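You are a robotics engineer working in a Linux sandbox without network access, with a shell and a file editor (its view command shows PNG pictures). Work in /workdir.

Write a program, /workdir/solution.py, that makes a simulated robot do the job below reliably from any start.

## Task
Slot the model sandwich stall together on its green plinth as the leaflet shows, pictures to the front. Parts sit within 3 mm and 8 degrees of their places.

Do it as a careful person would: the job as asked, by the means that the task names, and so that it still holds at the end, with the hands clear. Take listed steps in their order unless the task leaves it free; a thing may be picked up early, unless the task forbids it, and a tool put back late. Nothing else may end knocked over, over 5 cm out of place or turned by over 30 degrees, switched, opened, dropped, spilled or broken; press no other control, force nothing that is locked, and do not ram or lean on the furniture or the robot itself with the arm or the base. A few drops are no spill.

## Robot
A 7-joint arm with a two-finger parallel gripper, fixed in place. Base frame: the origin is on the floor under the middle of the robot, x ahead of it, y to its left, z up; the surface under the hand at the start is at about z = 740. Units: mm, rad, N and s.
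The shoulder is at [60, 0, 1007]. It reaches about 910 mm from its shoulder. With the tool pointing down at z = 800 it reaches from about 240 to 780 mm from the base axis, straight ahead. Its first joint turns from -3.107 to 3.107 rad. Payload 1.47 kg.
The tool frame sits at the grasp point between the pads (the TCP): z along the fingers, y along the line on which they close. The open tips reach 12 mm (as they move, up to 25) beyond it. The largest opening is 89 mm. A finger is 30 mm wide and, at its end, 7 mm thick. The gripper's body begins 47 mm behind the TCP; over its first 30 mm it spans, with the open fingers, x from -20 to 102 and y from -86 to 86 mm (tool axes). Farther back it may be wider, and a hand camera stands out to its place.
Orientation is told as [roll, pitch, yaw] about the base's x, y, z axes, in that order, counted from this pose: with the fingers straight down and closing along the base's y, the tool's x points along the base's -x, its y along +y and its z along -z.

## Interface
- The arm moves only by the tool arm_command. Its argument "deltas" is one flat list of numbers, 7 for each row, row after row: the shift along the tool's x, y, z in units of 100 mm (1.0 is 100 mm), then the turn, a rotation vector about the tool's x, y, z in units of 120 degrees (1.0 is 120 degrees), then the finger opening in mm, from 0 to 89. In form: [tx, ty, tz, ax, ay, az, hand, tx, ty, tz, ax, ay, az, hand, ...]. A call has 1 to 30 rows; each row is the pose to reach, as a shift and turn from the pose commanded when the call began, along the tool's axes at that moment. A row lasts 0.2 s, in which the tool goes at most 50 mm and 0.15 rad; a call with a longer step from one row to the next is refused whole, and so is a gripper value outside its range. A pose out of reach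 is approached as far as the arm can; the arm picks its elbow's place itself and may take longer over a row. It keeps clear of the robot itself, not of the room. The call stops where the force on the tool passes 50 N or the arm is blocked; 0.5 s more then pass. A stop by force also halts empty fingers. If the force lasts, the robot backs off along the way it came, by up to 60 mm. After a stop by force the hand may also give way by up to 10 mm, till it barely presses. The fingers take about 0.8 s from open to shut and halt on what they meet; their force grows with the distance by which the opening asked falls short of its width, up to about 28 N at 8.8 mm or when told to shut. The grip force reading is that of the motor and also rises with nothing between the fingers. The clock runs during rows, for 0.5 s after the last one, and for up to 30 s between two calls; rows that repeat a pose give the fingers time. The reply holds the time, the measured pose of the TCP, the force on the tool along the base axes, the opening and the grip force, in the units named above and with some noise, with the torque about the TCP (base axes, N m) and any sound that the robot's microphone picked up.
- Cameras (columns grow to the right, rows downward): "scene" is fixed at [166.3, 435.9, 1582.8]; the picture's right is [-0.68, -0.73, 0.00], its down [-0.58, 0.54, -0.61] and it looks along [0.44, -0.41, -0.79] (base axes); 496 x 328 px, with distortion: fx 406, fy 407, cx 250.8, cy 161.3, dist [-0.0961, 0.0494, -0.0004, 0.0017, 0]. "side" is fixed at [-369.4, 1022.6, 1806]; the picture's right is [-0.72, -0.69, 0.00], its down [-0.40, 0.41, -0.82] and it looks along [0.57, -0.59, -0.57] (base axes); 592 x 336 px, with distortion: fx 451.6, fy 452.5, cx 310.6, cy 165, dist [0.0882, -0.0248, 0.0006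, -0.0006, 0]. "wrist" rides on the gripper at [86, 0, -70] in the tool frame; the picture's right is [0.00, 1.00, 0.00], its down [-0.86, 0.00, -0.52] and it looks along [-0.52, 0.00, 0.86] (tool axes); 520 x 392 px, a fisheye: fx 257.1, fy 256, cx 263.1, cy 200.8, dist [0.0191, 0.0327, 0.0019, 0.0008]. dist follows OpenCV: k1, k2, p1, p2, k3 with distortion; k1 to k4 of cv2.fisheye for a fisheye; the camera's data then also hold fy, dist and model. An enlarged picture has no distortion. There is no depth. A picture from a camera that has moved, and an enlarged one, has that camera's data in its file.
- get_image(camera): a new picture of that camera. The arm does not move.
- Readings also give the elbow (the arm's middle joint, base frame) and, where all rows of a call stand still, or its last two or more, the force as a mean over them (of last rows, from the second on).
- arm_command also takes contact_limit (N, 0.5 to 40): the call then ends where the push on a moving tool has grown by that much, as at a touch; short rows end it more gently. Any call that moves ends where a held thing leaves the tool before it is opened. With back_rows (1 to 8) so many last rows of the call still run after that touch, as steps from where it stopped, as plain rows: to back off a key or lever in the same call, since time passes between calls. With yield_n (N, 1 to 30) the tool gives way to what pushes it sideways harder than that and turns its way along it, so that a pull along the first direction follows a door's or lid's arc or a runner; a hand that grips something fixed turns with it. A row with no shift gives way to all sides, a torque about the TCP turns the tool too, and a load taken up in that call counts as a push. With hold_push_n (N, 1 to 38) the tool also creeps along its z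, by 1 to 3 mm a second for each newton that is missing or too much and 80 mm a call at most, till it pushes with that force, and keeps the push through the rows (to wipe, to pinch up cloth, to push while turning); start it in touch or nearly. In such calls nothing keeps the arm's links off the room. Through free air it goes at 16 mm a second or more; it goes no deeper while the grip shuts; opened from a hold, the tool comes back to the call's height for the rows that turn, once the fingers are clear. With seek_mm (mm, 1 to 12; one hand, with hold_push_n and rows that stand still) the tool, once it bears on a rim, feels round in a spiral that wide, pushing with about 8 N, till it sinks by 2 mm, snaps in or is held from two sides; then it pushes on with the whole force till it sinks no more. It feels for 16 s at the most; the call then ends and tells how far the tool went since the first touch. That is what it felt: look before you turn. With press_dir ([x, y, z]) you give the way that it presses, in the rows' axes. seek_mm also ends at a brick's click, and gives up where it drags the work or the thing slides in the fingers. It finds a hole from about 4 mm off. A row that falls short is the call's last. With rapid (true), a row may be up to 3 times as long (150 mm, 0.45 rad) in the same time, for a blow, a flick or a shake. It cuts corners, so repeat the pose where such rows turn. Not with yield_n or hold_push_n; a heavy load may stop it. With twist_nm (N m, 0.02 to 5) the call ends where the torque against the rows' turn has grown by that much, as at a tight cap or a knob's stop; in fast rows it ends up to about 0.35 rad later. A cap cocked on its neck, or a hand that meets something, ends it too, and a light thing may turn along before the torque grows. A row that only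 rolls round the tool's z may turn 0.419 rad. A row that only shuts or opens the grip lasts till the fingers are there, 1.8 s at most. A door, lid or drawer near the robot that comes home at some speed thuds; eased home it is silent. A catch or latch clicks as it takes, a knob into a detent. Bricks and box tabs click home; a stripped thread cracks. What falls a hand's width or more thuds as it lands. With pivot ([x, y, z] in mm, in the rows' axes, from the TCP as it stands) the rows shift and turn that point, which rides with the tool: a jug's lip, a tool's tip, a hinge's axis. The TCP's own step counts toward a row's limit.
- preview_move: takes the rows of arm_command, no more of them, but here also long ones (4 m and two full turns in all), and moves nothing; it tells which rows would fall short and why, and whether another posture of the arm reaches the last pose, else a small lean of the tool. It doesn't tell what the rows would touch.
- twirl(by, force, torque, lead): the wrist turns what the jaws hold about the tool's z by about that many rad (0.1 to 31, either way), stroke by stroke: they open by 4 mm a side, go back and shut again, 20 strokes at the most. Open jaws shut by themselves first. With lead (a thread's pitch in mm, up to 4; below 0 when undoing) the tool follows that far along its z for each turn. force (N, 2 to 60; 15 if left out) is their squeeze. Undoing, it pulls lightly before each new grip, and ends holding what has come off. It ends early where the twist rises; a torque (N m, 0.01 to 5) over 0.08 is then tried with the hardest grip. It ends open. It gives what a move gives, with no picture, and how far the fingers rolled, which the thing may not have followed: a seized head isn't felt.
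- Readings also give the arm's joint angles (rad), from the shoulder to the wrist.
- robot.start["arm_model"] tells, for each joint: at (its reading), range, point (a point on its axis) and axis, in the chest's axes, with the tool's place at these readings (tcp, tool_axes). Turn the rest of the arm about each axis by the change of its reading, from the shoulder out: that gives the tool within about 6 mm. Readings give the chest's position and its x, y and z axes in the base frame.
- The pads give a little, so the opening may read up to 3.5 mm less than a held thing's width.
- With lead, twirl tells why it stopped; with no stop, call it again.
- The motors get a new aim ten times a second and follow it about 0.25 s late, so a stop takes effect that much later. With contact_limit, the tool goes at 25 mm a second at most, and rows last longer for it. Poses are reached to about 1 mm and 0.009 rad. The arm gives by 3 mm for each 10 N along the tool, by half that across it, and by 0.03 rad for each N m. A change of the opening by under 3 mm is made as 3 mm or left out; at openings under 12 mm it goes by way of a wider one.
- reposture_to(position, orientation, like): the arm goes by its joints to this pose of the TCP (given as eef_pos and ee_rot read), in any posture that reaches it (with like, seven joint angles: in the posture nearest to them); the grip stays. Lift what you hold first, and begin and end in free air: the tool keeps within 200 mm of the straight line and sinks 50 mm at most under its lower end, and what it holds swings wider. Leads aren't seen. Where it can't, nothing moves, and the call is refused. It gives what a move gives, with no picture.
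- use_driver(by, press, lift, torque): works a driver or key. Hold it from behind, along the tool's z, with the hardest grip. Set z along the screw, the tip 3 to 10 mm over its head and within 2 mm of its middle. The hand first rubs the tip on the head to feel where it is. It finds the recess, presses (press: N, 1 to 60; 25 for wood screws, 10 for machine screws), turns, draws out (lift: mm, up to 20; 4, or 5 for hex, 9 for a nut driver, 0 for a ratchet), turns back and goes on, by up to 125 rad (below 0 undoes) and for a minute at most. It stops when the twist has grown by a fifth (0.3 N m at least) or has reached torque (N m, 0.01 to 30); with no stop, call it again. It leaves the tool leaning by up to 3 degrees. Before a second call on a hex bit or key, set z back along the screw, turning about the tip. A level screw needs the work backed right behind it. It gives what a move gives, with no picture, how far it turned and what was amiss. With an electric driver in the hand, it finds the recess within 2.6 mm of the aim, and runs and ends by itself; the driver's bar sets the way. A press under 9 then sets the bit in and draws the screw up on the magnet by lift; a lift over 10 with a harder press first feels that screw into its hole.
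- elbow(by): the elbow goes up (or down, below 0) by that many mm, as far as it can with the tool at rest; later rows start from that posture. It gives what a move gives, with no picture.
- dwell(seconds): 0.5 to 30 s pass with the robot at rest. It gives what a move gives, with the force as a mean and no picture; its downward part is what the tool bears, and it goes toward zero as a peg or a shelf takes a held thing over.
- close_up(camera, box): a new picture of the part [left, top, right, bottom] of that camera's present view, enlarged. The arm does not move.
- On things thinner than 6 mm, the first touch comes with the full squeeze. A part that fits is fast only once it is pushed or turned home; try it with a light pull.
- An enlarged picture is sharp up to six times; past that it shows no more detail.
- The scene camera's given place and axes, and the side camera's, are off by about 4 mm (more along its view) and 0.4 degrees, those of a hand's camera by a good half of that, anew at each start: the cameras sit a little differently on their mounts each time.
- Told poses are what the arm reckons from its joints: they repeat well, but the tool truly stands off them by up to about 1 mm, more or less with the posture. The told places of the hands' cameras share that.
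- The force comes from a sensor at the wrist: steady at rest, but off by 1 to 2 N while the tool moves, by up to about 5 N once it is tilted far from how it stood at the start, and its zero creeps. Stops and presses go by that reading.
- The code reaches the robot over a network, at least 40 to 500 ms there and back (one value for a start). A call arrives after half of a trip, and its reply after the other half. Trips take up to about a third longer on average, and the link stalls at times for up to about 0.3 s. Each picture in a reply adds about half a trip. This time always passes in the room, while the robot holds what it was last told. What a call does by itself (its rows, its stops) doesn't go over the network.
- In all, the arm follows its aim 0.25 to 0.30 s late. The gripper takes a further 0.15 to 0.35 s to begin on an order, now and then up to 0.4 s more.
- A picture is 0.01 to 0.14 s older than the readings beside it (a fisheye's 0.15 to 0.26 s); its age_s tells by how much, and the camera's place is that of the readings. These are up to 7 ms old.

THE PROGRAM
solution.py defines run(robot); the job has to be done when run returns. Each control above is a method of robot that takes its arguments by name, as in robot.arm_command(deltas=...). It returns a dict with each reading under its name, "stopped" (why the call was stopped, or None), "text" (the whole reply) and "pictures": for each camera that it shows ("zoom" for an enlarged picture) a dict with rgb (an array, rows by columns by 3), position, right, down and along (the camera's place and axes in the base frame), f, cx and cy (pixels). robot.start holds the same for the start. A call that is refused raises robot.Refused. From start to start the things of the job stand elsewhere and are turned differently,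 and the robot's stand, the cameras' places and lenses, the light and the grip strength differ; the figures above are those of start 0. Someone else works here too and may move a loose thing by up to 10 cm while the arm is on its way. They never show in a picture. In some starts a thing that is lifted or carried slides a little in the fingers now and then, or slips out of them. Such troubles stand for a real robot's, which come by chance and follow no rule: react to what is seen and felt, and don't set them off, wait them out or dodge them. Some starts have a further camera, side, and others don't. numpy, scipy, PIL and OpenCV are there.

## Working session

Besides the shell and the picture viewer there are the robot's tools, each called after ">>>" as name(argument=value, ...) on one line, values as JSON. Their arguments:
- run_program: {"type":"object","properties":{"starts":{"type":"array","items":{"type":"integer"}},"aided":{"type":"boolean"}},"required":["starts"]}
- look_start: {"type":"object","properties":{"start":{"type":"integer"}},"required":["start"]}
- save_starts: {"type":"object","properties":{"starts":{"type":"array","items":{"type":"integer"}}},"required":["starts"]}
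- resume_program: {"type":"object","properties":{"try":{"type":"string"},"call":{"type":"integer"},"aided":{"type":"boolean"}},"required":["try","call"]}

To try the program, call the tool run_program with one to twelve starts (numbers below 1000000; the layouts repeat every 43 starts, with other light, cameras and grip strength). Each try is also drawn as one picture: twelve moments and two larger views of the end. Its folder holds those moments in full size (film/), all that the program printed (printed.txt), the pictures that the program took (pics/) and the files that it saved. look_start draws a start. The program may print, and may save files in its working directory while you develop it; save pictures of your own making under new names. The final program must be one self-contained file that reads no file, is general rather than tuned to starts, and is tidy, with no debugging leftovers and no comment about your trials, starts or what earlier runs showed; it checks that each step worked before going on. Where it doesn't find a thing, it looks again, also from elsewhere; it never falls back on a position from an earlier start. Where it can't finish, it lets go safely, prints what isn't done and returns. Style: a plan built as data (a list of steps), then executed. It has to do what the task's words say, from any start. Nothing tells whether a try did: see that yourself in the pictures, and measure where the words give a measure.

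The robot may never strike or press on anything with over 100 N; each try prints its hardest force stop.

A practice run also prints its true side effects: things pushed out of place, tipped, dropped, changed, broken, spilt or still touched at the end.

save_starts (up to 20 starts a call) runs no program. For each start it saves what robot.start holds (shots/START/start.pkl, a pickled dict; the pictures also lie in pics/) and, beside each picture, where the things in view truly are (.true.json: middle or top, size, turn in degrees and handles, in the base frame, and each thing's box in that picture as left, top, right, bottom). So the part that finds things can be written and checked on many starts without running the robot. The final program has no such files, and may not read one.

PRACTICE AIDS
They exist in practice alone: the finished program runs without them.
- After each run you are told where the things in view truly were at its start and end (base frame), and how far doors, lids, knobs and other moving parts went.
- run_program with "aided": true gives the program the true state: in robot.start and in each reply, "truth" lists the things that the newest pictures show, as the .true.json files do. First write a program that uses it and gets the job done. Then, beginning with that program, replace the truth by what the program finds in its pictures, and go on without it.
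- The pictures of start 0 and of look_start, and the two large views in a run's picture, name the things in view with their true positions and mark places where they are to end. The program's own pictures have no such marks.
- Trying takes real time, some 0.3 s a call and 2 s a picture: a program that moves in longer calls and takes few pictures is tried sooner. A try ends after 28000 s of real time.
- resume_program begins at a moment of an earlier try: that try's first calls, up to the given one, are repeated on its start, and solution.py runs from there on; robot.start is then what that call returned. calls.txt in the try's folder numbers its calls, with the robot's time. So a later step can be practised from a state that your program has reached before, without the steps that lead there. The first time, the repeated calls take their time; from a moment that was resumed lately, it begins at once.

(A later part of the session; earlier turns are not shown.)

```bash
cd /workdir && sed -n 1,420p solution.py
```

```text
"""Slots the model sandwich stall together on its plinth, in the leaflet's order.

Every thing has a model of edges and convex solids. The edges are fitted to enlarged
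pictures to tell where it is; the solids tell what hides it and where the hand has room.
Lengths are in mm and angles in degrees. Poses are 4 x 4 matrices.
"""
import collections
import contextlib
import functools
import itertools
from dataclasses import dataclass, field

import cv2
import numpy as np
from scipy.ndimage import gaussian_filter, gaussian_filter1d, maximum_filter
from scipy.spatial import ConvexHull
from scipy.spatial.transform import Rotation

norm = np.linalg.norm
UP = np.array([0.0, 0.0, 1.0])


class Trouble(Exception):
    """A step did not work as it should."""


class Hopeless(Trouble):
    """A trouble that another attempt would not mend."""


# ---------------------------------------------------------------- poses

def pose(shift=(0, 0, 0), turn=(0, 0, 0)):
    """The pose with this shift and this rotation vector."""
    result = np.eye(4)
    result[:3, :3] = cv2.Rodrigues(np.radians(np.asarray(turn, float)))[0]
    result[:3, 3] = shift
    return result


def at(x, y, z):
    return pose((x, y, z))


def rx(angle):
    return pose(turn=(angle, 0, 0))


def ry(angle):
    return pose(turn=(0, angle, 0))


def rz(angle):
    return pose(turn=(0, 0, angle))


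def about(point, turn):
    return pose(point) @ turn @ pose(-point)


def frame(origin, *axes):
    result = pose(origin)
    result[:3, :3] = Rotation.from_matrix(np.column_stack(axes)).as_matrix()
    return result


def inv(a):
    result = np.eye(4)
    result[:3, :3] = a[:3, :3].T
    result[:3, 3] = -a[:3, 3] @ a[:3, :3]
    return result


def apply(a, points):
    return np.asarray(points, float) @ a[:3, :3].T + a[:3, 3]


def turn_of(a):
    return Rotation.from_matrix(a[:3, :3]).as_rotvec(degrees=True)


def apart(a, b):
    """The distance and the angle between two poses."""
    return norm(a[:3, 3] - b[:3, 3]), norm(turn_of(inv(a) @ b))


def between(a, b, share):
    step = inv(a) @ b
    return a @ pose(step[:3, 3] * share, turn_of(step) * share)


def unit(v):
    return v / np.maximum(norm(v, axis=-1, keepdims=True), 1e-9)


def angle_between(u, v):
    return np.degrees(np.arccos(np.clip(unit(u) @ unit(v), -1, 1)))


def swing(u, v):
    """The least rotation that takes direction u to direction v."""
    return pose(turn=unit(np.cross(u, v)) * angle_between(u, v))


# ---------------------------------------------------------------- shapes

def along(a, b, spacing, least=2):
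    """Points spread evenly between a and b."""
    count = max(least, int(norm(b - a) / spacing))
    return a + np.outer((np.arange(count) + 0.5) / count, b - a)


class Shape:
    """Convex solids, each given by its corners, and the edges that show in pictures.

    An edge is (start, end, dark), where dark points to its darker side or is zero.
    A turned shape also has a profile of (radius, z), which gives its outline in each view.
    """

    def __init__(self, solids=(), edges=(), profile=()):
        self.solids = [np.array(solid, float) for solid in solids]
        self.edges, self.profile = list(edges), profile

    def __add__(self, other):
        return Shape(self.solids + other.solids, self.edges + other.edges, self.profile)

    def hulls(self):
        return [ConvexHull(solid) for solid in self.solids]

    def planes(self):
        """The faces of all solids, and the index at which each solid's faces begin."""
        faces = [np.unique(hull.equations.round(5), axis=0) for hull in self.hulls]
        return np.vstack(faces), np.cumsum([0] + [len(f) for f in faces[:-1]])

    def skin(self):
        """Points along the creases of the solids."""
        points = list(self.solids)
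        for hull in self.hulls:
            for i, k in itertools.product(range(len(hull.simplices)), range(3)):
                j = hull.neighbors[i, k]
                a, b = hull.points[np.delete(hull.simplices[i], k)]
                creased = hull.equations[i, :3] @ hull.equations[j, :3] < 0.999
                if i < j and creased and norm(b - a) > 6:
                    points.append(along(a, b, max(4.5, norm(b - a) / 14), 1))
        return np.vstack(points)

    def flesh(self):
        """Points spread through the solids."""
        points = np.vstack(self.solids)
        points = np.random.default_rng(0).uniform(points.min(0), points.max(0), (3000, 3))
        return points[self.distance(points) < 0][:300].astype(np.float32)

    def centre(self):
        points = np.vstack(self.solids)
        return (points.min(0) + points.max(0)) / 2

    def radius(self):
        return norm(np.vstack(self.solids) - self.centre, axis=1).max()

    def fixed_marks(self):
        return self.marks_of(self.edges)

    @staticmethod
    def marks_of(edges):
        """Rows of point, direction, dark side and edge length, spread along the edges."""
        rows = [np.zeros((0, 10))]
        for a, b, dark in edges:
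            points = along(a, b, 1.0)
            rest = np.r_[unit(b - a), dark, norm(b - a)]
            rows.append(np.c_[points, np.tile(rest, (len(points), 1))])
        return np.vstack(rows)

    def marks(self, eye):
        """The marks on the edges, with those on the outline as seen from the eye."""
        limbs = []
        for (r0, z0), (r1, z1) in zip(self.profile, self.profile[1:]):
            if abs(z1 - z0) < 2.5:
                continue
            reach = (r0 + (r1 - r0) * (eye[2] - z0) / (z1 - z0)) / max(norm(eye[:2]), 1e-6)
            for side in (-1, 1) if abs(reach) < 1 else ():
                w = np.arctan2(eye[1], eye[0]) + side * np.arccos(reach)
                out = np.array([np.cos(w), np.sin(w), 0])
                limbs.append(edge(r0 * out + z0 * UP, r1 * out + z1 * UP))
        return np.vstack([self.fixed_marks, self.marks_of(limbs)])

    def distance(self, points):
        """How far each point is outside the solids, or less near their corners."""
        planes, starts = self.planes
        heights = points @ planes[:, :3].T + planes[:, 3]
        return np.maximum.reduceat(heights, starts, axis=1).min(1)

    def entry(self, eye, points, grow=0.0):
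        """The share of the way to each point, past the eye's housing, that is clear of the grown solids."""
        planes, starts = self.planes
        rays, shares = points - eye, np.ones(len(points))
        near = norm(np.cross(unit(rays), self.centre - eye), axis=1) < self.radius + 3
        height = planes[:, :3] @ eye + planes[:, 3] - grow
        slope = rays[near] @ planes[:, :3].T
        slope[slope == 0] = 1e-9
        crossing = -height / slope
        enter = np.maximum.reduceat(np.where(slope < 0, crossing, 0.0), starts, axis=1)
        leave = np.minimum.reduceat(np.where(slope > 0, crossing, 1.0), starts, axis=1)
        enter = np.maximum(enter, 25 / norm(rays[near], axis=1, keepdims=True))
        shares[near] = np.where(enter < np.minimum(leave, 1.0), enter, 1.0).min(1)
        return shares


def edge(start, end, dark=(0, 0, 0)):
    return np.array([start, end, dark], float)


def loop(points, dark=False):
    """The edges round a flat polygon, whose inside may be dark."""
    points = np.array(points, float)
    return [edge(a, b, dark * unit(points.mean(0) - (a + b) / 2))
            for a, b in zip(points, np.roll(points, -1, 0)) if norm(b - a) > 0.5]


def corners(xs, ys, zs):
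    return np.array(list(itertools.product(xs, ys, zs)), float)


def oblong(x, y, z, length, width):
    return [(x + i * length / 2, y + j * width / 2, z)
            for i, j in ((-1, -1), (1, -1), (1, 1), (-1, 1))]


def circle(radius, z, sides):
    w = np.arange(sides) * 2 * np.pi / sides
    return np.c_[radius * np.cos(w), radius * np.sin(w), np.full(sides, z)]


def block(length, width, low, high, over=(0, 0), sharp=True):
    """A box; one with rounded corners shows no upright edges."""
    foot, top = (np.array(oblong(*over, z, length, width), float) for z in (low, high))
    uprights = [edge(a, b) for a, b in zip(foot, top)] if sharp else []
    return Shape([np.vstack([foot, top])], loop(foot) + loop(top) + uprights)


def slot(x, y, z, length, width, dark=True):
    return Shape(edges=loop(oblong(x, y, z, length, width), dark))


def plate(*pieces):
    """A 3 mm plate, from the (x, z) of its right half, in convex pieces from the bottom up."""
    half = [point for piece in pieces for point in piece]
    outline = half + [(-x, z) for x, z in reversed(half)]
    front, back = (np.array([(x, y, z) for x, z in outline]) for y in (-1.5, 1.5))
    solids = [np.vstack([corners((-x, x), (-1.5, 1.5), (z,)) for x, z in piece])
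              for piece in pieces]
    return Shape(solids, loop(front) + loop(back) + [edge(a, b) for a, b in zip(front, back)])


def foot_tab(length):
    return [(length / 2 - 2, -10), (length / 2, -8), (length / 2, 0)]


def top_tab(length, z):
    return [(length / 2, z), (length / 2, z + 4), (length / 2 - 2, z + 6)]


def turned(*pieces):
    """A round shape, from its (radius, z) in convex pieces from the bottom up."""
    profile = [point for piece in pieces for point in piece]
    solids = [np.vstack([circle(r, z, 12) for r, z in piece]) for piece in pieces]
    rings = [loop(circle(r, z, 24)) for r, z in dict.fromkeys(profile) if r > 3]
    return Shape(solids, itertools.chain(*rings), profile)


class Thing:
    """A shape at a pose, which is counted from its parent if it has one."""

    def __init__(self, name, shape=None, local=None, parent=None):
        self.name, self.shape, self.local, self.parent = name, shape, local, parent

    def pose_given(self, known):
        """Its pose if the things in known had the poses told there."""
        if self in known:
            return known[self]
        return self.local if self.parent is None else self.parent.pose_given(known) @ self.local

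    @property
    def pose(self):
        return self.pose_given({})

    @property
    def centre(self):
        return apply(self.pose, self.shape.centre)

    def rides_on(self, other):
        return self is other or (self.parent is not None and self.parent.rides_on(other))

    def put(self, where, parent=None):
        self.local = where if parent is None else inv(parent.pose) @ where
        self.parent = parent


# ---------------------------------------------------------------- the kit and the hand
# Seen from the front, a part's x goes right, its y back and its z up. Its origin is the
# middle of the face that it stands on; that of the plinth and the board is on top.

CROWN = [(7.5, 27), (16.5, 29.3), (22, 34.7), (24, 42), (22, 50), (14, 64), (8, 70)]
TRUNK = [(11, 0), (7.5, 27)]
SIDE_WALL = plate(foot_tab(26), [(21, 0), (21, 74)], top_tab(16, 74))

# The parts board has a holder for each part; that of a plate is a slot for its tab.
HOLDERS = {
    "plinth": (0, -45, 16), "back wall": (-200, 90, 0), "left wall": (-240, 5, 0),
    "right wall": (240, 90, 0), "dotted panel": (200, 5, 0), "counter": (75, 85, 10),
    "roof": (-52, 85, 16), "sign": (-200, -80, 0), "dark tree": (165, 90, 0),
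    "pale tree": (-160, 5, -12), "table": (195, -80, 0), "parasol": (253, -80, -12),
    "chalkboard": (145, -80, 0),
}
TABS = {"back wall": 56, "dotted panel": 42, "sign": 30, "left wall": 26, "right wall": 26,
        "pale tree": 22, "chalkboard": 18, "dark tree": 13}

SHAPES = {
    "board": sum((slot(*HOLDERS[name][:2], 0, tab + 0.5, 3.5) for name, tab in TABS.items()),
                 block(560, 260, -16, 0) + block(70, 32, 0, 16, HOLDERS["roof"][:2])
                 + block(60, 14, 0, 10, HOLDERS["counter"][:2])),
    "plinth": (block(210, 120, -16, 0) + slot(-40, 45, 0, 56.5, 3.5)
               + slot(-86.5, 21.5, 0, 3.5, 26.5) + slot(6.5, 21.5, 0, 3.5, 26.5)
               + slot(-40, -2, 0, 42.5, 3.5) + slot(66, 28, 0, 13.5, 3.5)
               + slot(58, -31, 0, 8.5, 8.5) + slot(-78, -42, 0, 18.5, 3.5)),
    "back wall": plate(foot_tab(56), [(48, 0), (48, 74)]),
    "left wall": SIDE_WALL,
    "right wall": SIDE_WALL,
    "dotted panel": plate(foot_tab(42), [(48, 0), (48, 32)], top_tab(36, 32)),
    "counter": sum((slot(0, 0, z, 36.5, 3.5, False) for z in (0, 6)),
                   block(86, 24, 0, 6, sharp=False)),
    "roof": sum((slot(*spot, 4.2, 17.2, False) for spot in corners((-46.5, 46.5), (4,), (0, 3))),
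                block(116, 56, 0, 3) + block(50, 13, 3, 13.5) + slot(0, 0, 13.5, 30.5, 3.5)
                + Shape([corners((-58, 58), (-29.5, -28), (-9, 3))],
                        [edge((-58, -29.5, 3), (58, -29.5, 3))])),
    "sign": plate(foot_tab(30),
                  [(27, 0), (29.8, 1.2), (31, 4), (31, 28), (29.8, 30.8), (27, 32)]),
    "dark tree": plate(foot_tab(13), TRUNK, CROWN + [(3.4, 71.2), (1.75, 68.5), (1.75, 36)]),
    "pale tree": plate([(1.75, 36), (1.75, 0)] + TRUNK, CROWN + [(0, 72)]),
    "table": (turned([(2.5, -10), (4, -8.3), (4, 0)], [(11, 0), (11, 3), (7, 6)],
                     [(7, 6), (7, 19)], [(17, 19), (16.8, 26.7)])
              + Shape(edges=loop(circle(3.5, 27, 12)))),
    "parasol": turned([(0.5, 0), (2, 3.5), (2, 52)], [(23, 52), (23, 60), (2, 71)],
                      [(2, 71), (3, 73), (0.7, 77)]),
    "chalkboard": plate(foot_tab(18), [(14, 0), (14, 40)]),
}

# The things of one plain colour, as the logarithms of red and of blue over green.
TINTS = {"plinth": (-0.13, -0.5), "counter": (0.35, -0.5), "table": (0.05, -0.1),
         "parasol": (0.6, -1.4)}

# The plates that have a picture on one face only.
PLAIN_BACKED = ("back wall", "dotted panel", "sign", "chalkboard")

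# How loose things come to rest on a level floor, as (tilt about x, after a turn about y).
RESTS = {name: [(90, 0)] for name in TABS} | {
    "plinth": [(0, 0)], "counter": [(0, 0), (90, 0)], "roof": [(-9, 0), (180, 0)],
    "table": [(76, 0), (180, 0)], "parasol": [(51, 0), (67, 0), (144, 0)]}

# How a part may be let go on the bench for a new grip, and the rest into which it then tips.
FLAT = {(side * tilt, spin): (side * 90, spin)
        for tilt, spin in [(90, 0), (50, 0), (50, 90), (50, 180), (50, 270)] for side in (1, -1)}
STOPOVERS = dict.fromkeys(TABS, FLAT) | {
    "counter": dict.fromkeys([(0, 0), (40, 0), (-40, 0), (180, 0), (140, 0), (-140, 0), (0, 50), (0, -50)],
                             (0, 0)),
    "roof": dict.fromkeys([(-9, 0), (0, 72), (0, -72), (50, 0), (-50, 0)], (-9, 0)) | {(180, 0): (180, 0)},
    "table": {(0, -100): (0, -76)}, "parasol": {(0, -67): (0, -67)}}

# Where the pads may take a flat part by its edges: (x, z, angle from x to their line, width).
SIDE_EDGES = [(0, 62, 0, 42), (0, 37, 0, 42), (0, 12, 0, 42), (17.5, 37, 90, 74)]
TREE_EDGES = [(0, 41, 0, 48), (0, 12, 0, 19)]
EDGE_HOLDS = {
    "back wall": [(40, 37, 90, 74), (0, -4, 0, 56), (47, 37, 90, 74)],
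    "left wall": SIDE_EDGES, "right wall": SIDE_EDGES,
    "dotted panel": [(38, 16, 90, 32), (0, 14, 90, 48)],
    "counter": [(0, 0, 90, 24), (28, 0, 90, 24)],
    "roof": [(42, 0, 90, 57.5), (0, 0, 90, 57.5)],
    "sign": [(0, 24, 0, 62), (0, 10, 0, 62), (22, 16, 90, 32), (0, 11, 90, 42)],
    "dark tree": TREE_EDGES, "pale tree": TREE_EDGES,
    "chalkboard": [(0, 34, 0, 28), (0, 8, 0, 28), (0, 15, 90, 50)],
}

# For the flat parts that end level: the frame of their middle plane, and their thickness.
SLABS = {"counter": (at(0, 0, 3) @ rx(90), 6), "roof": (at(0, -0.75, 1.5) @ rx(90), 3)}

BENCH = 740.0


def surroundings(behind):
    """The bench, the leaflet that stands that far behind the board's middle, and the wall to its right."""
    return Shape([
        corners((-1500, 1500), (-1500, 1500), (-100, -16)),
        np.vstack([corners((-320, 320), (behind, 500), (-16,)),
                   corners((-320, 320), (behind + 130, 500), (262,))]),
        corners((620, 700), (-1500, 1500), (-16, 900)),
    ])


def tip_of(gap):
    """How far the fingertips reach beyond the TCP."""
    return np.interp(gap, (24, 36, 48, 62, 76, 89), (25, 24.7, 23.4, 20.9, 17.2, 12.4))


def prism(half_width, side, *outline):
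    """The corners of a link of the gripper, from its (y, z) outline."""
    return [(x, side * y, z) for x in (-half_width, half_width) for y, z in outline]


@functools.lru_cache(maxsize=None)
def hand_shape(gap):
    """The fingers, the gripper's body, its camera and the wrist, in the tool frame."""
    tip, inner = tip_of(gap), gap / 2
    outer, back, joint = inner + 6.5, inner + 13.3, (inner + 30.5, tip - 56.5)
    out, high = (np.interp(gap, (3, 36, 60, 89), sizes)
```

```bash
cd /workdir && sed -n 420,900p solution.py
```

```text
    out, high = (np.interp(gap, (3, 36, 60, 89), sizes)
                 for sizes in ((55, 69, 78, 87), (-37.5, -45.5, -52, -62)))
    solids = []
    for side in (-1, 1):
        solids += [
            prism(15.5, side, (inner, tip - 40), (inner, tip - 2), (outer, tip - 2), (outer, tip - 40))
            + prism(13.5, side, (inner, tip), (outer, tip)),
            prism(8, side, (outer, tip - 42), (outer, tip - 9), (back, tip - 9), (back, tip - 42)),
            prism(14, side, (inner + 1, tip - 42), (inner + 17, tip - 44), (inner + 19, -50), (5, -50)),
            prism(8.5, side, (back + 1, tip - 41), joint, (back, tip - 60)),
            prism(6.5, side, joint, (out, high), (out, high - 6), (45, high - 22)),
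        ]
    solids += [
        np.vstack([corners((-22, 29), (-53, 53), (-47,)), corners((-37, 37), (-53, 53), (-155,))]),
        corners((-57, -25), (-16, 16), (-80, -122)),
        prism(13, 1, (77, -76), (97, -65), (110, -88), (90, -100)) @ np.eye(3)[[1, 0, 2]],
        prism(6, 1, (90, -85), (90, -100), (30, -115), (30, -130)) @ np.eye(3)[[1, 0, 2]],
        np.vstack([circle(42, -155, 8), circle(55, -290, 8)]),
    ]
    return Shape(solids)


# ---------------------------------------------------------------- vision

def told_pose(picture):
    return frame(picture["position"], picture["right"], picture["down"], picture["along"])


def pixels(lens, points):
    """Where points, given in a camera's frame, show in its picture."""
    x, y, z = np.moveaxis(points, -1, 0)
    if lens.get("model") == "fisheye":
        r = np.hypot(x, y) + 1e-9
        w = np.arctan2(r, z)
        scale = w * np.polyval([*lens["dist"][::-1], 1], w * w) / r
    else:
        scale = 1 / np.maximum(z, 1.0)
        if lens.get("model") == "radial":
            k1, k2 = lens["dist"][:2]
            scale = scale * np.polyval([k2, k1, 1], np.minimum((x * x + y * y) * scale**2, 1))
    return np.stack([lens["f"] * scale * x + lens["cx"],
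                     lens.get("fy", lens["f"]) * scale * y + lens["cy"]], -1)


class View:
    """A picture, its camera, and how the hand stood when it was taken."""

    def __init__(self, picture, camera, hand):
        self.lens, self.camera = picture, camera
        self.hand, self.hand_shape, self.known = hand, hand.shape, {hand: hand.pose}
        self.rgb = np.ascontiguousarray(picture["rgb"], np.float32)
        self.size, self.alike = np.array(self.rgb.shape[1::-1]), None
        grain = self.rgb - cv2.GaussianBlur(self.rgb, (0, 0), 1.5)
        self.faint = 0.35 + 0.4 * np.median(abs(grain))

    def where(self, thing):
        return thing.pose_given(self.known)

    def shape_of(self, thing):
        return self.hand_shape if thing is self.hand else thing.shape

    @property
    def eye(self):
        return self.where(self.camera)[:3, 3]

    def project(self, points):
        return pixels(self.lens, apply(inv(self.where(self.camera)), points))

    def inside(self, spots, border):
        return ((spots > border) & (spots < self.size - 1 - border)).all(-1)

    def entry(self, thing, points, grow=0.0):
        back = inv(self.where(thing))
        return self.shape_of(thing).entry(apply(back, self.eye), apply(back, points), grow)

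    def hidden(self, points, owner, things):
        """Which of a thing's points lie behind itself, or behind or next to another thing."""
        return np.any([self.entry(thing, points, -0.15 if thing is owner else 1.3) < 1
                       for thing in things], axis=0)

    def logs(self):
        return np.log(cv2.GaussianBlur(self.rgb, (0, 0), 1.2) + 4)

    def sample(self, image, points):
        """The values of an image of this view's size where the points show."""
        spots = np.clip(np.rint(self.project(points)).astype(int), 0, self.size - 1)
        return image[spots[..., 1], spots[..., 0]]

    def marks(self, thing, things, most):
        """The visible marks of a thing: their points, directions and dark sides."""
        where = self.where(thing)
        marks = self.shape_of(thing).marks(apply(inv(where), self.eye))
        points = apply(where, marks[:, :3])
        ways, darks = marks[:, 3:6] @ where[:3, :3].T, marks[:, 6:9] @ where[:3, :3].T
        spots = self.project(points)
        stride = norm(self.project(points + ways) - spots, axis=1)
        keep = self.inside(spots, 4) & (stride * marks[:, 9] > 3.5)
        keep[keep] = ~self.hidden(points[keep], thing, things)
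        weight = keep * stride * np.clip(15 / marks[:, 9], 1, 1 if thing.shape.profile else 4)
        count = np.floor(np.cumsum(weight) / max(5.0, weight.sum() / most))
        keep &= np.diff(count, prepend=0) > 0
        return points[keep], ways[keep], darks[keep]

    def edges_across(self, points, ways, darks, span):
        """For each mark, the picture's edges within span pixels across it.

        Returns their offsets and strengths, and how the mark's own offset grows as it moves.
        """
        spots = self.project(points)
        tangent = unit(self.project(points + 0.1 * ways) - spots)
        normal = tangent[:, ::-1] * (1, -1)
        growth = np.stack([((self.project(points + 0.1 * axis) - spots) * normal).sum(1) / 0.1
                           for axis in np.eye(3)], 1)
        steps = np.arange(-span - 3, span + 3.1, 0.5)
        probes = (spots[:, None, None] + steps[:, None] * normal[:, None, None]
                  + np.arange(-2, 3)[:, None, None] * 1.2 * tangent[:, None, None])
        flat = probes.reshape(len(spots), -1, 2).astype(np.float32)
        colours = cv2.remap(self.rgb, flat, None, cv2.INTER_LINEAR, None, cv2.BORDER_REPLICATE)
        profile = colours.reshape(*probes.shape[:3], 3).mean(1)
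        slope = 2 * gaussian_filter1d(profile, 2.2, axis=1, order=1, mode="nearest")
        grey = slope.mean(2)
        steep = np.sqrt(grey**2 + 4 * slope.var(2))
        wrong_way = grey * (growth * darks).sum(1)[:, None] > 0
        left, mid, right = steep[:, :-2], steep[:, 1:-1], steep[:, 2:]
        peak = (mid > left) & (mid >= right) & ~wrong_way[:, 1:-1] & (mid > self.faint)
        offsets = steps[1:-1] + 0.25 * (right - left) / np.maximum(2 * mid - left - right, 1e-6)
        strengths = peak * mid**2 / (mid**2 + (3 * self.faint)**2) * (1 + 0.1 * np.log1p(mid))
        best = np.argsort(-strengths, axis=1)[:, :max(3, int(span / 3))]
        return (np.take_along_axis(offsets, best, 1), np.take_along_axis(strengths, best, 1),
                growth)


def pivot_of(thing):
    return np.zeros(3) if thing.shape is None else thing.shape.centre


def gather(views, shown, free, things, span):
    """The edges near all visible marks, and how the marks move with the free things."""
    found = []
    for view, thing in itertools.product(views, shown):
        points, ways, darks = view.marks(thing, things, 400 // len(views) ** 0.5)
        if not len(points):
            continue
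        growth = view.edges_across(points, ways, darks, 1)[2]
        columns = []
        for mover, spread in free.items():
            where = view.where(mover)
            sign = int(thing.rides_on(mover)) - int(view.camera.rides_on(mover))
            lever = np.radians(np.cross(points - apply(where, pivot_of(mover)), growth))
            columns.append(sign * np.c_[growth @ where[:3, :3], lever @ where[:3, :3]] * spread)
        found.append((view, points, ways, darks, np.hstack(columns)))
    if not found:
        return None
    motion = np.vstack([f[4] for f in found])
    span = span or int(np.clip(2.7 * np.percentile(norm(motion, axis=1), 90), 6, 110))
    edges = [view.edges_across(points, ways, darks, span) for view, points, ways, darks, _ in found]
    return np.vstack([e[0] for e in edges]), np.vstack([e[1] for e in edges]), motion, span


def matches(offsets, strengths, shifts, blur):
    """For marks shifted so, the weight of the best edge for each, and that edge's offset."""
    weights = strengths / (1 + ((offsets - shifts[..., None]) / blur) ** 2) ** 2
    best = weights.argmax(-1)
    return weights.max(-1), offsets[np.arange(len(offsets)), best]


def quality_of(offsets, strengths, shifts):
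    """How well marks shifted so lie on edges, from 0 to 1."""
    weights = matches(offsets, strengths, shifts, 1.8)[0]
    return float(np.mean(weights > 0.3) + np.mean(np.minimum(weights, 1))) / 2


def climb(offsets, strengths, motion, guesses, moved, blurs):
    """Improves each guess, a move in units of the spreads; returns the best of them."""
    worth = min(1.0, 60 / len(motion))
    for blur in blurs:
        weights, goals = matches(offsets, strengths, guesses @ motion.T, blur)
        pull = (weights * 4 * worth / (blur**2 + 5))[..., None] * motion
        stiffness = pull.transpose(0, 2, 1) @ motion + np.eye(len(moved))
        guesses = np.linalg.solve(stiffness, ((goals[:, None] @ pull)[:, 0] - moved)[..., None])[..., 0]
    weights = matches(offsets, strengths, guesses @ motion.T, 2.0)[0]
    return guesses[np.argmax(worth * weights.sum(1) - 0.5 * ((guesses + moved) ** 2).sum(1))]


def likely_moves(offsets, strengths, motion, span):
    """The most promising of many random moves, and the blur that they are good to."""
    blur = max(2.0, span / 12)
    shifts = np.arange(-span, span + 1.0)
    table = matches(offsets, strengths, np.repeat(shifts[:, None], len(motion), 1), 1.5 * blur)[0]
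    table[[0, -1]] = 0
    random = np.random.default_rng(0)
    guesses = random.normal(size=(4000, motion.shape[1])) * random.uniform(0.2, 1.3, (4000, 1))
    for scatter in (0.25, 0.1, 0.0):
        rows = np.clip(np.rint(guesses @ motion.T) + span, 0, 2 * span).astype(int)
        score = (table[rows, np.arange(len(motion))].sum(1) * min(1.0, 60 / len(motion))
                 - 0.5 * (guesses**2).sum(1))
        best = guesses[np.argsort(-score)[:40]]
        if not scatter:
            return np.vstack([best[:20], np.zeros(motion.shape[1])]), blur
        guesses = np.repeat(best, 50, 0)
        guesses[1::2] += scatter * random.normal(size=guesses[1::2].shape)
        guesses = np.unique(guesses, axis=0)


def fit(views, shown, free, things):
    """Moves the free things till the edges of the shown ones match the pictures.

    free tells for each thing how far it may be off, along and about its own axes.
    Returns how well the visible marks then lie on edges, from 0 to 1.
    """
    moved = np.zeros(6 * len(free))
    for span in (None, 7, 4, 4):
        gathered = gather(views, shown, free, things, span)
        if gathered is None or len(gathered[0]) < 12:
            return 0.0
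        offsets, strengths, motion, reach = gathered
        if span is None:
            guesses, blur = likely_moves(offsets, strengths, motion, reach)
            blurs = np.geomspace(1.5 * blur, 1.5, 8)
        else:
            guesses, blurs = np.zeros((1, len(moved))), np.geomspace(span / 2.5, 1.0, 5)
        step = climb(offsets, strengths, motion, guesses, moved, blurs)
        moved += step
        for (thing, spread), part in zip(free.items(), step.reshape(-1, 6)):
            pivot, change = pivot_of(thing), part * spread
            thing.local = thing.local @ pose(pivot + change[:3], change[3:]) @ pose(-pivot)
    return quality_of(offsets, strengths, motion @ step) * min(1.0, len(offsets) / 30)


def edge_maps(view, slack):
    """For eight directions, how well an edge runs so within slack pixels of each place."""
    smooth = cv2.GaussianBlur(view.rgb, (0, 0), 0.9)
    dx, dy = (cv2.Sobel(smooth, cv2.CV_32F, *order) / 8 for order in ((1, 0), (0, 1)))
    tensor = ((dx + 1j * dy) ** 2).mean(2)
    strength = abs(tensor) / (abs(tensor) + (3 * view.faint) ** 2)
    maps = [strength * np.exp(3 * (np.cos(np.angle(-tensor) - k * np.pi / 4) - 1)) for k in range(8)]
    maps = [cv2.GaussianBlur(maximum_filter(m, 2 * slack + 1), (0, 0), 0.7 * slack) for m in maps]
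    return np.array(maps) - 0.6 * cv2.GaussianBlur(np.mean(maps, 0), (0, 0), 3 * slack)


def tints(view):
    """The logarithms of red and of blue over green."""
    return view.logs[..., ::2] - view.logs[..., 1:2]


def standing_out(view, size):
    """How much each pixel differs from what is round it, from 0 to 1."""
    ground = cv2.medianBlur(view.rgb.astype(np.uint8), min(255, int(2.2 * size) | 1))
    change = view.logs - np.log(ground + 4.0)
    change -= np.clip(change.mean(2, keepdims=True), -0.3, 0)
    return 1 - np.exp(-(change**2).sum(2) / 0.2**2)


def changes(view, things, earlier):
    """How much each pixel differs from what earlier views show of the same spot of the same thing.

    It is 0 to 1, or below 0 where none of them shows that spot.
    """
    lens, (rows, columns) = view.lens, np.mgrid[1:view.size[1]:3, 1:view.size[0]:3]
    rays = np.stack([columns - lens["cx"], rows - lens["cy"], np.full(rows.shape, lens["f"])], -1)
    ends = apply(view.where(view.camera), 900 * unit(rays.reshape(-1, 3)))
    shares = np.array([view.entry(thing, ends) for thing in things])
    points, owners = view.eye + (ends - view.eye) * shares.min(0)[:, None], shares.argmin(0)
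    colours, least = view.logs[rows, columns].reshape(-1, 3), np.full(len(points), np.inf)
    for old in earlier:
        moves = np.array([old.where(thing) @ inv(view.where(thing)) for thing in things])[owners]
        there = (moves[:, :3, :3] @ points[..., None])[..., 0] + moves[:, :3, 3]
        seen = old.inside(old.project(there), 1)
        seen[seen] = ~old.hidden(there[seen] + 4 * unit(old.eye - there[seen]), None, old.known)
        if seen.sum() > 500:
            change = colours[seen] - old.sample(old.logs, there[seen])
            change -= np.median(change, 0)
            shade = change.mean(1, keepdims=True)
            change += np.clip(0.2 * shade, -0.05, 0.1) - shade
            least[seen] = np.minimum(least[seen], norm(change, axis=1))
    result = np.where(np.isinf(least), -1, 1 - np.exp(-(least / 0.09) ** 2))
    sizes = np.array([thing.shape.radius for thing in things])[owners]
    result[sizes < 100] = 0.15 + 0.4 * np.maximum(result[sizes < 100], 0)
    result[(sizes > 1000) & (points[:, 2] > BENCH + 6)] = 0
    return cv2.resize(result.reshape(rows.shape), tuple(view.size), interpolation=cv2.INTER_NEAREST)


def likeness(view, thing, point, others, earlier):
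    """How much each pixel is new to the picture, or else stands out, and has the thing's tint."""
    odd = standing_out(view, 2 * thing.shape.radius * view.lens["f"] / norm(point - view.eye))
    if earlier:
        changed = changes(view, others, earlier)
        odd = np.where(changed < 0, 0.3 + 0.4 * odd, changed)
    if thing.name not in TINTS:
        return odd
    tint = np.array(TINTS[thing.name])
    return odd * np.exp(-((tints(view) - tint) ** 2).sum(2) / (0.35 + 0.3 * norm(tint)) ** 2)


def pattern(view, thing, others):
    """How strong a pattern the near face of a plate shows, and how squarely it is seen."""
    eye = apply(inv(thing.pose), view.eye)
    points = thing.shape.centre + corners(np.arange(-50, 50.1), (0,), np.arange(-50, 50.1))
    face = (thing.shape.distance(points) < 0).reshape(101, 101)
    points = apply(thing.pose, points + (0, 1.5 * np.sign(eye[1]), 0))
    seen = view.inside(view.project(points), 2) & ~view.hidden(points, thing, others)
    seen = ~maximum_filter(~(face & seen.reshape(101, 101)), 7)
    if seen.sum() < 100:
        return 0.0, 0.0
    logs = view.sample(view.logs, points).reshape(101, 101, 3)
    ground = gaussian_filter(logs * seen[..., None], (3, 3, 0))[seen]
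    detail = logs[seen] - ground / gaussian_filter(seen * 1.0, 3)[seen, None]
    square = abs(unit(eye - thing.shape.centre)[1]) * seen.sum() / (~maximum_filter(~face, 7)).sum()
    return np.percentile(norm(detail, axis=1), 85), square


def search(view, shape, rests, places, gap, most):
    """Scores and poses, that gap apart, for a shape in one of the rests at one of the places."""
    camera, alike = view.where(view.camera), view.alike
    places = places[view.inside(view.project(places), 3)]
    if not len(places):
        return []
    scale = view.lens["f"] / np.median(norm(places - view.eye, axis=1))
    maps = edge_maps(view, max(1, round(scale * max(1.5, shape.radius / 25))))

    def lookup(points):
        found = np.rint(pixels(view.lens, points)).astype(int)
        return np.clip(found, 0, view.size - 1).T[::-1]

    seen = apply(inv(camera), places).astype(np.float32)
    promise = cv2.blur(alike, (int(2 * scale * shape.radius) | 1,) * 2)[tuple(lookup(seen))]
    keep = promise > 0.1 * min(0.3, promise.max())
    places, seen = places[keep], seen[keep]
    cells = np.unique(np.floor(places[:, :2] / 120), axis=0, return_inverse=True)[1].ravel()
    found = []
    for cell, rest in itertools.product(np.unique(cells), rests):
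        here = np.flatnonzero(cells == cell)
        middle, turn = places[here].mean(0), (rest[:3, :3].T @ camera[:3, :3]).astype(np.float32)
        origins = seen[here, None] + (rest[:3, 3] @ camera[:3, :3]).astype(np.float32)
        body = alike[tuple(lookup(origins + shape.flesh[:40] @ turn))].mean(0)
        good = np.argsort(-body)[:400]
        eye = apply(inv(rest), view.eye - middle)
        marks = shape.marks(eye)
        marks = marks[::max(1, len(marks) // 160)]
        marks = marks[shape.entry(eye, marks[:, :3], -0.15) == 1]
        points = middle + apply(rest, marks[:, :3])
        ways = view.project(points + marks[:, 3:6] @ rest[:3, :3].T) - view.project(points)
        bins = np.rint(np.arctan2(ways[:, 1], ways[:, 0]) * 8 / np.pi).astype(int) % 8
        rows, columns = lookup(origins[good] + marks[:, :3].astype(np.float32) @ turn)
        score = np.average(maps[bins[:, None], rows, columns], 0, norm(ways, axis=1)) * body[good]
        found += [(score[k], pose(places[here[good[k]]]) @ rest) for k in np.argsort(-score)[:2]]
    return distinct(shape, found, gap, most)


def distinct(shape, found, gap, most):
    """The best of the scores and poses, each that gap from the better ones."""
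    best = []
    for score, where in sorted(found, key=lambda item: -item[0]):
        if len(best) < most and all(mismatch(shape, where, other) > gap for _, other in best):
            best.append((score, where))
    return best


def carve(views, places, things):
    """For places in space, how much all views show a new thing there, and an edge of it."""
    body, rim = np.ones((2, len(places)), np.float32)
    for view in views:
        scale = view.lens["f"] / norm(places.mean(0) - view.eye)
        edges = np.clip(edge_maps(view, max(1, round(0.8 * scale))).max(0), 0, 1)
        body *= view.sample(maximum_filter(view.alike, round(2 * scale)), places) ** (2 / len(views))
        rim *= view.sample(edges + 0.05, places) ** (1 / len(views))
    for some, thing in itertools.product(np.array_split(np.flatnonzero(body > 0.03), 20), things):
        inside = thing.shape.distance(apply(inv(thing.pose), places[some])) < -1.5
        body[some[inside]] = 0
    return body, rim * np.sqrt(body)


def tumble(views, shape, point, height, things):
    """Scores and poses, in any attitude over the point, that fill what looks like the shape."""
    random, reach = np.random.default_rng(0), round(shape.radius / 2 + 17)
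    steps, low = np.arange(2 * reach), point - (2 * reach, 2 * reach, 20)
    levels = np.arange(max(reach, height // 2 + 8) + 20)
    places = low + 2 * np.stack(np.meshgrid(steps, steps, levels, indexing="ij"), -1)
    volumes = [v.reshape(places.shape[:3]) for v in carve(views, places.reshape(-1, 3), things)]
    marks = shape.fixed_marks[:, :3]
    probes = [(p - shape.centre).astype(np.float32)
              for p in (shape.flesh[:40], marks[random.permutation(len(marks))[:80]])]

    def score(centres, turns, slack):
        turns, total = turns.as_matrix().astype(np.float32), np.ones(len(centres))
        starts = (centres - low + 3).astype(np.float32)
        for volume, points in zip(volumes, probes):
            volume = gaussian_filter(maximum_filter(volume, 2 * slack + 1), 0.5 + slack / 2)
            volume = np.pad(volume, 1)
            for some in np.array_split(np.arange(len(centres)), len(centres) // 3000):
                cells = (starts[some, None] + points @ turns[some].transpose(0, 2, 1)) / 2
                cells = np.ravel_multi_index(cells.astype(int).T, volume.shape, mode="clip")
                total[some] *= volume.ravel()[cells].mean(0)
        return total

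    weights = gaussian_filter(volumes[1] ** 2, shape.radius / 8).ravel().astype(float) + 1e-12
    centres = places.reshape(-1, 3)[random.choice(len(weights), 60000, p=weights / weights.sum())]
    turns = Rotation.from_quat(random.normal(size=(60000, 4)))
    best = np.argsort(-score(centres, turns, 2))[:300]
    for scatter in np.geomspace(7, 0.7, 12):
        steps = (scatter * random.normal(size=(300, 30, 6)) * np.linspace(0, 1, 30)[:, None]).reshape(-1, 6)
        best = np.repeat(best, 30)
        centres = centres[best] + steps[:, :3]
        turns = Rotation.from_rotvec(steps[:, 3:] * 1.3 / shape.radius) * turns[best]
        scores = score(centres, turns, int(scatter / 2.5))
        best = scores.reshape(300, 30).argmax(1) + 30 * np.arange(300)
    found = [(scores[k], pose(centres[k], turns[k].as_rotvec(degrees=True)) @ pose(-shape.centre))
             for k in best]
    return distinct(shape, found, 8, 10)


def mismatch(shape, a, b):
    """How far apart the ends of a shape are in two poses, whichever way it faces."""
    x = 0 if shape.profile else shape.radius
    points = shape.centre + corners((-x, x), (0,), (-shape.radius, shape.radius)) * 0.7
    return min(norm(apply(a, points) - apply(b @ rz(turn), points), axis=1).max() for turn in (0, 180))


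def lying(shape, rests, step):
    """The shape in those rests, turned all round, on z = 0 with its centre over the origin."""
    result = []
    for tilt, spin in rests:
        turned_so = rx(tilt) @ ry(spin)
        x, y, _ = apply(turned_so, shape.centre)
        rest = at(-x, -y, -apply(turned_so, shape.skin)[:, 2].min()) @ turned_so
        alike = shape.profile and abs(rest[2, 2]) > 0.99
        result += [rz(turn) @ rest for turn in range(0, 1 if alike else 360, step)]
    return result


def grid(centre, reach, step):
    """A level square of points round the centre."""
    steps = np.arange(-reach, reach + 0.1, step)
    return centre + corners(steps, steps, (0,))


# ---------------------------------------------------------------- the arm

DOWN = ry(180)


class Chain:
    """The arm's joints, as its model tells them."""

    def __init__(self, start):
        model = start["arm_model"]
        chest = frame(start["chest position"], *start["chest axes"])
        self.zero = np.array(model["at"])
        self.points = apply(chest, model["point"])
        self.axes = unit(np.array(model["axis"]) @ chest[:3, :3].T)
        self.tool = chest @ frame(model["tcp"], *model["tool_axes"])
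        self.low, self.high = (np.array(model["range"]) + (0.15, -0.15)).T
        self.low[3] = 0.6

    def forward(self, joints):
        """The tool's pose, and a point on each joint's axis with that axis."""
        where, points, axes = np.eye(4), [], []
        for point, axis, angle in zip(self.points, self.axes, np.degrees(joints - self.zero)):
            points.append(apply(where, point))
            axes.append(where[:3, :3] @ axis)
            joint = pose(turn=axis * angle)
            joint[:3, 3] = point - joint[:3, :3] @ point
            where = where @ joint
        return where @ self.tool, np.array(points), np.array(axes)

    def solve(self, goal, like=None):
        """Joint angles for a tool pose, or None; like the given ones, or with the elbow up."""
        heading = np.arctan2(*(goal[1::-1, 3] - self.points[0, 1::-1]))
        level = swing(goal[:3, 2], -UP) @ goal
        roll = (heading - np.arctan2(level[1, 0], level[0, 0]) + np.pi) % (2 * np.pi) - np.pi
        joints, low, high = np.array([heading, 0.4, 0, 1.5, 0, 1.2, roll]), self.low, self.high
        if like is not None:
            joints, low, high = like, np.minimum(low, like - 0.1), np.maximum(high, like + 0.1)
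        for _ in range(30):
            joints = np.clip(joints, low, high)
            tool, points, axes = self.forward(joints)
            miss = np.r_[goal[:3, 3] - tool[:3, 3], 300 * np.radians(turn_of(goal @ inv(tool)))]
            if norm(miss) < 0.2:
                return joints
            slopes = np.vstack([np.cross(axes, tool[:3, 3] - points).T, 300 * axes.T])
```

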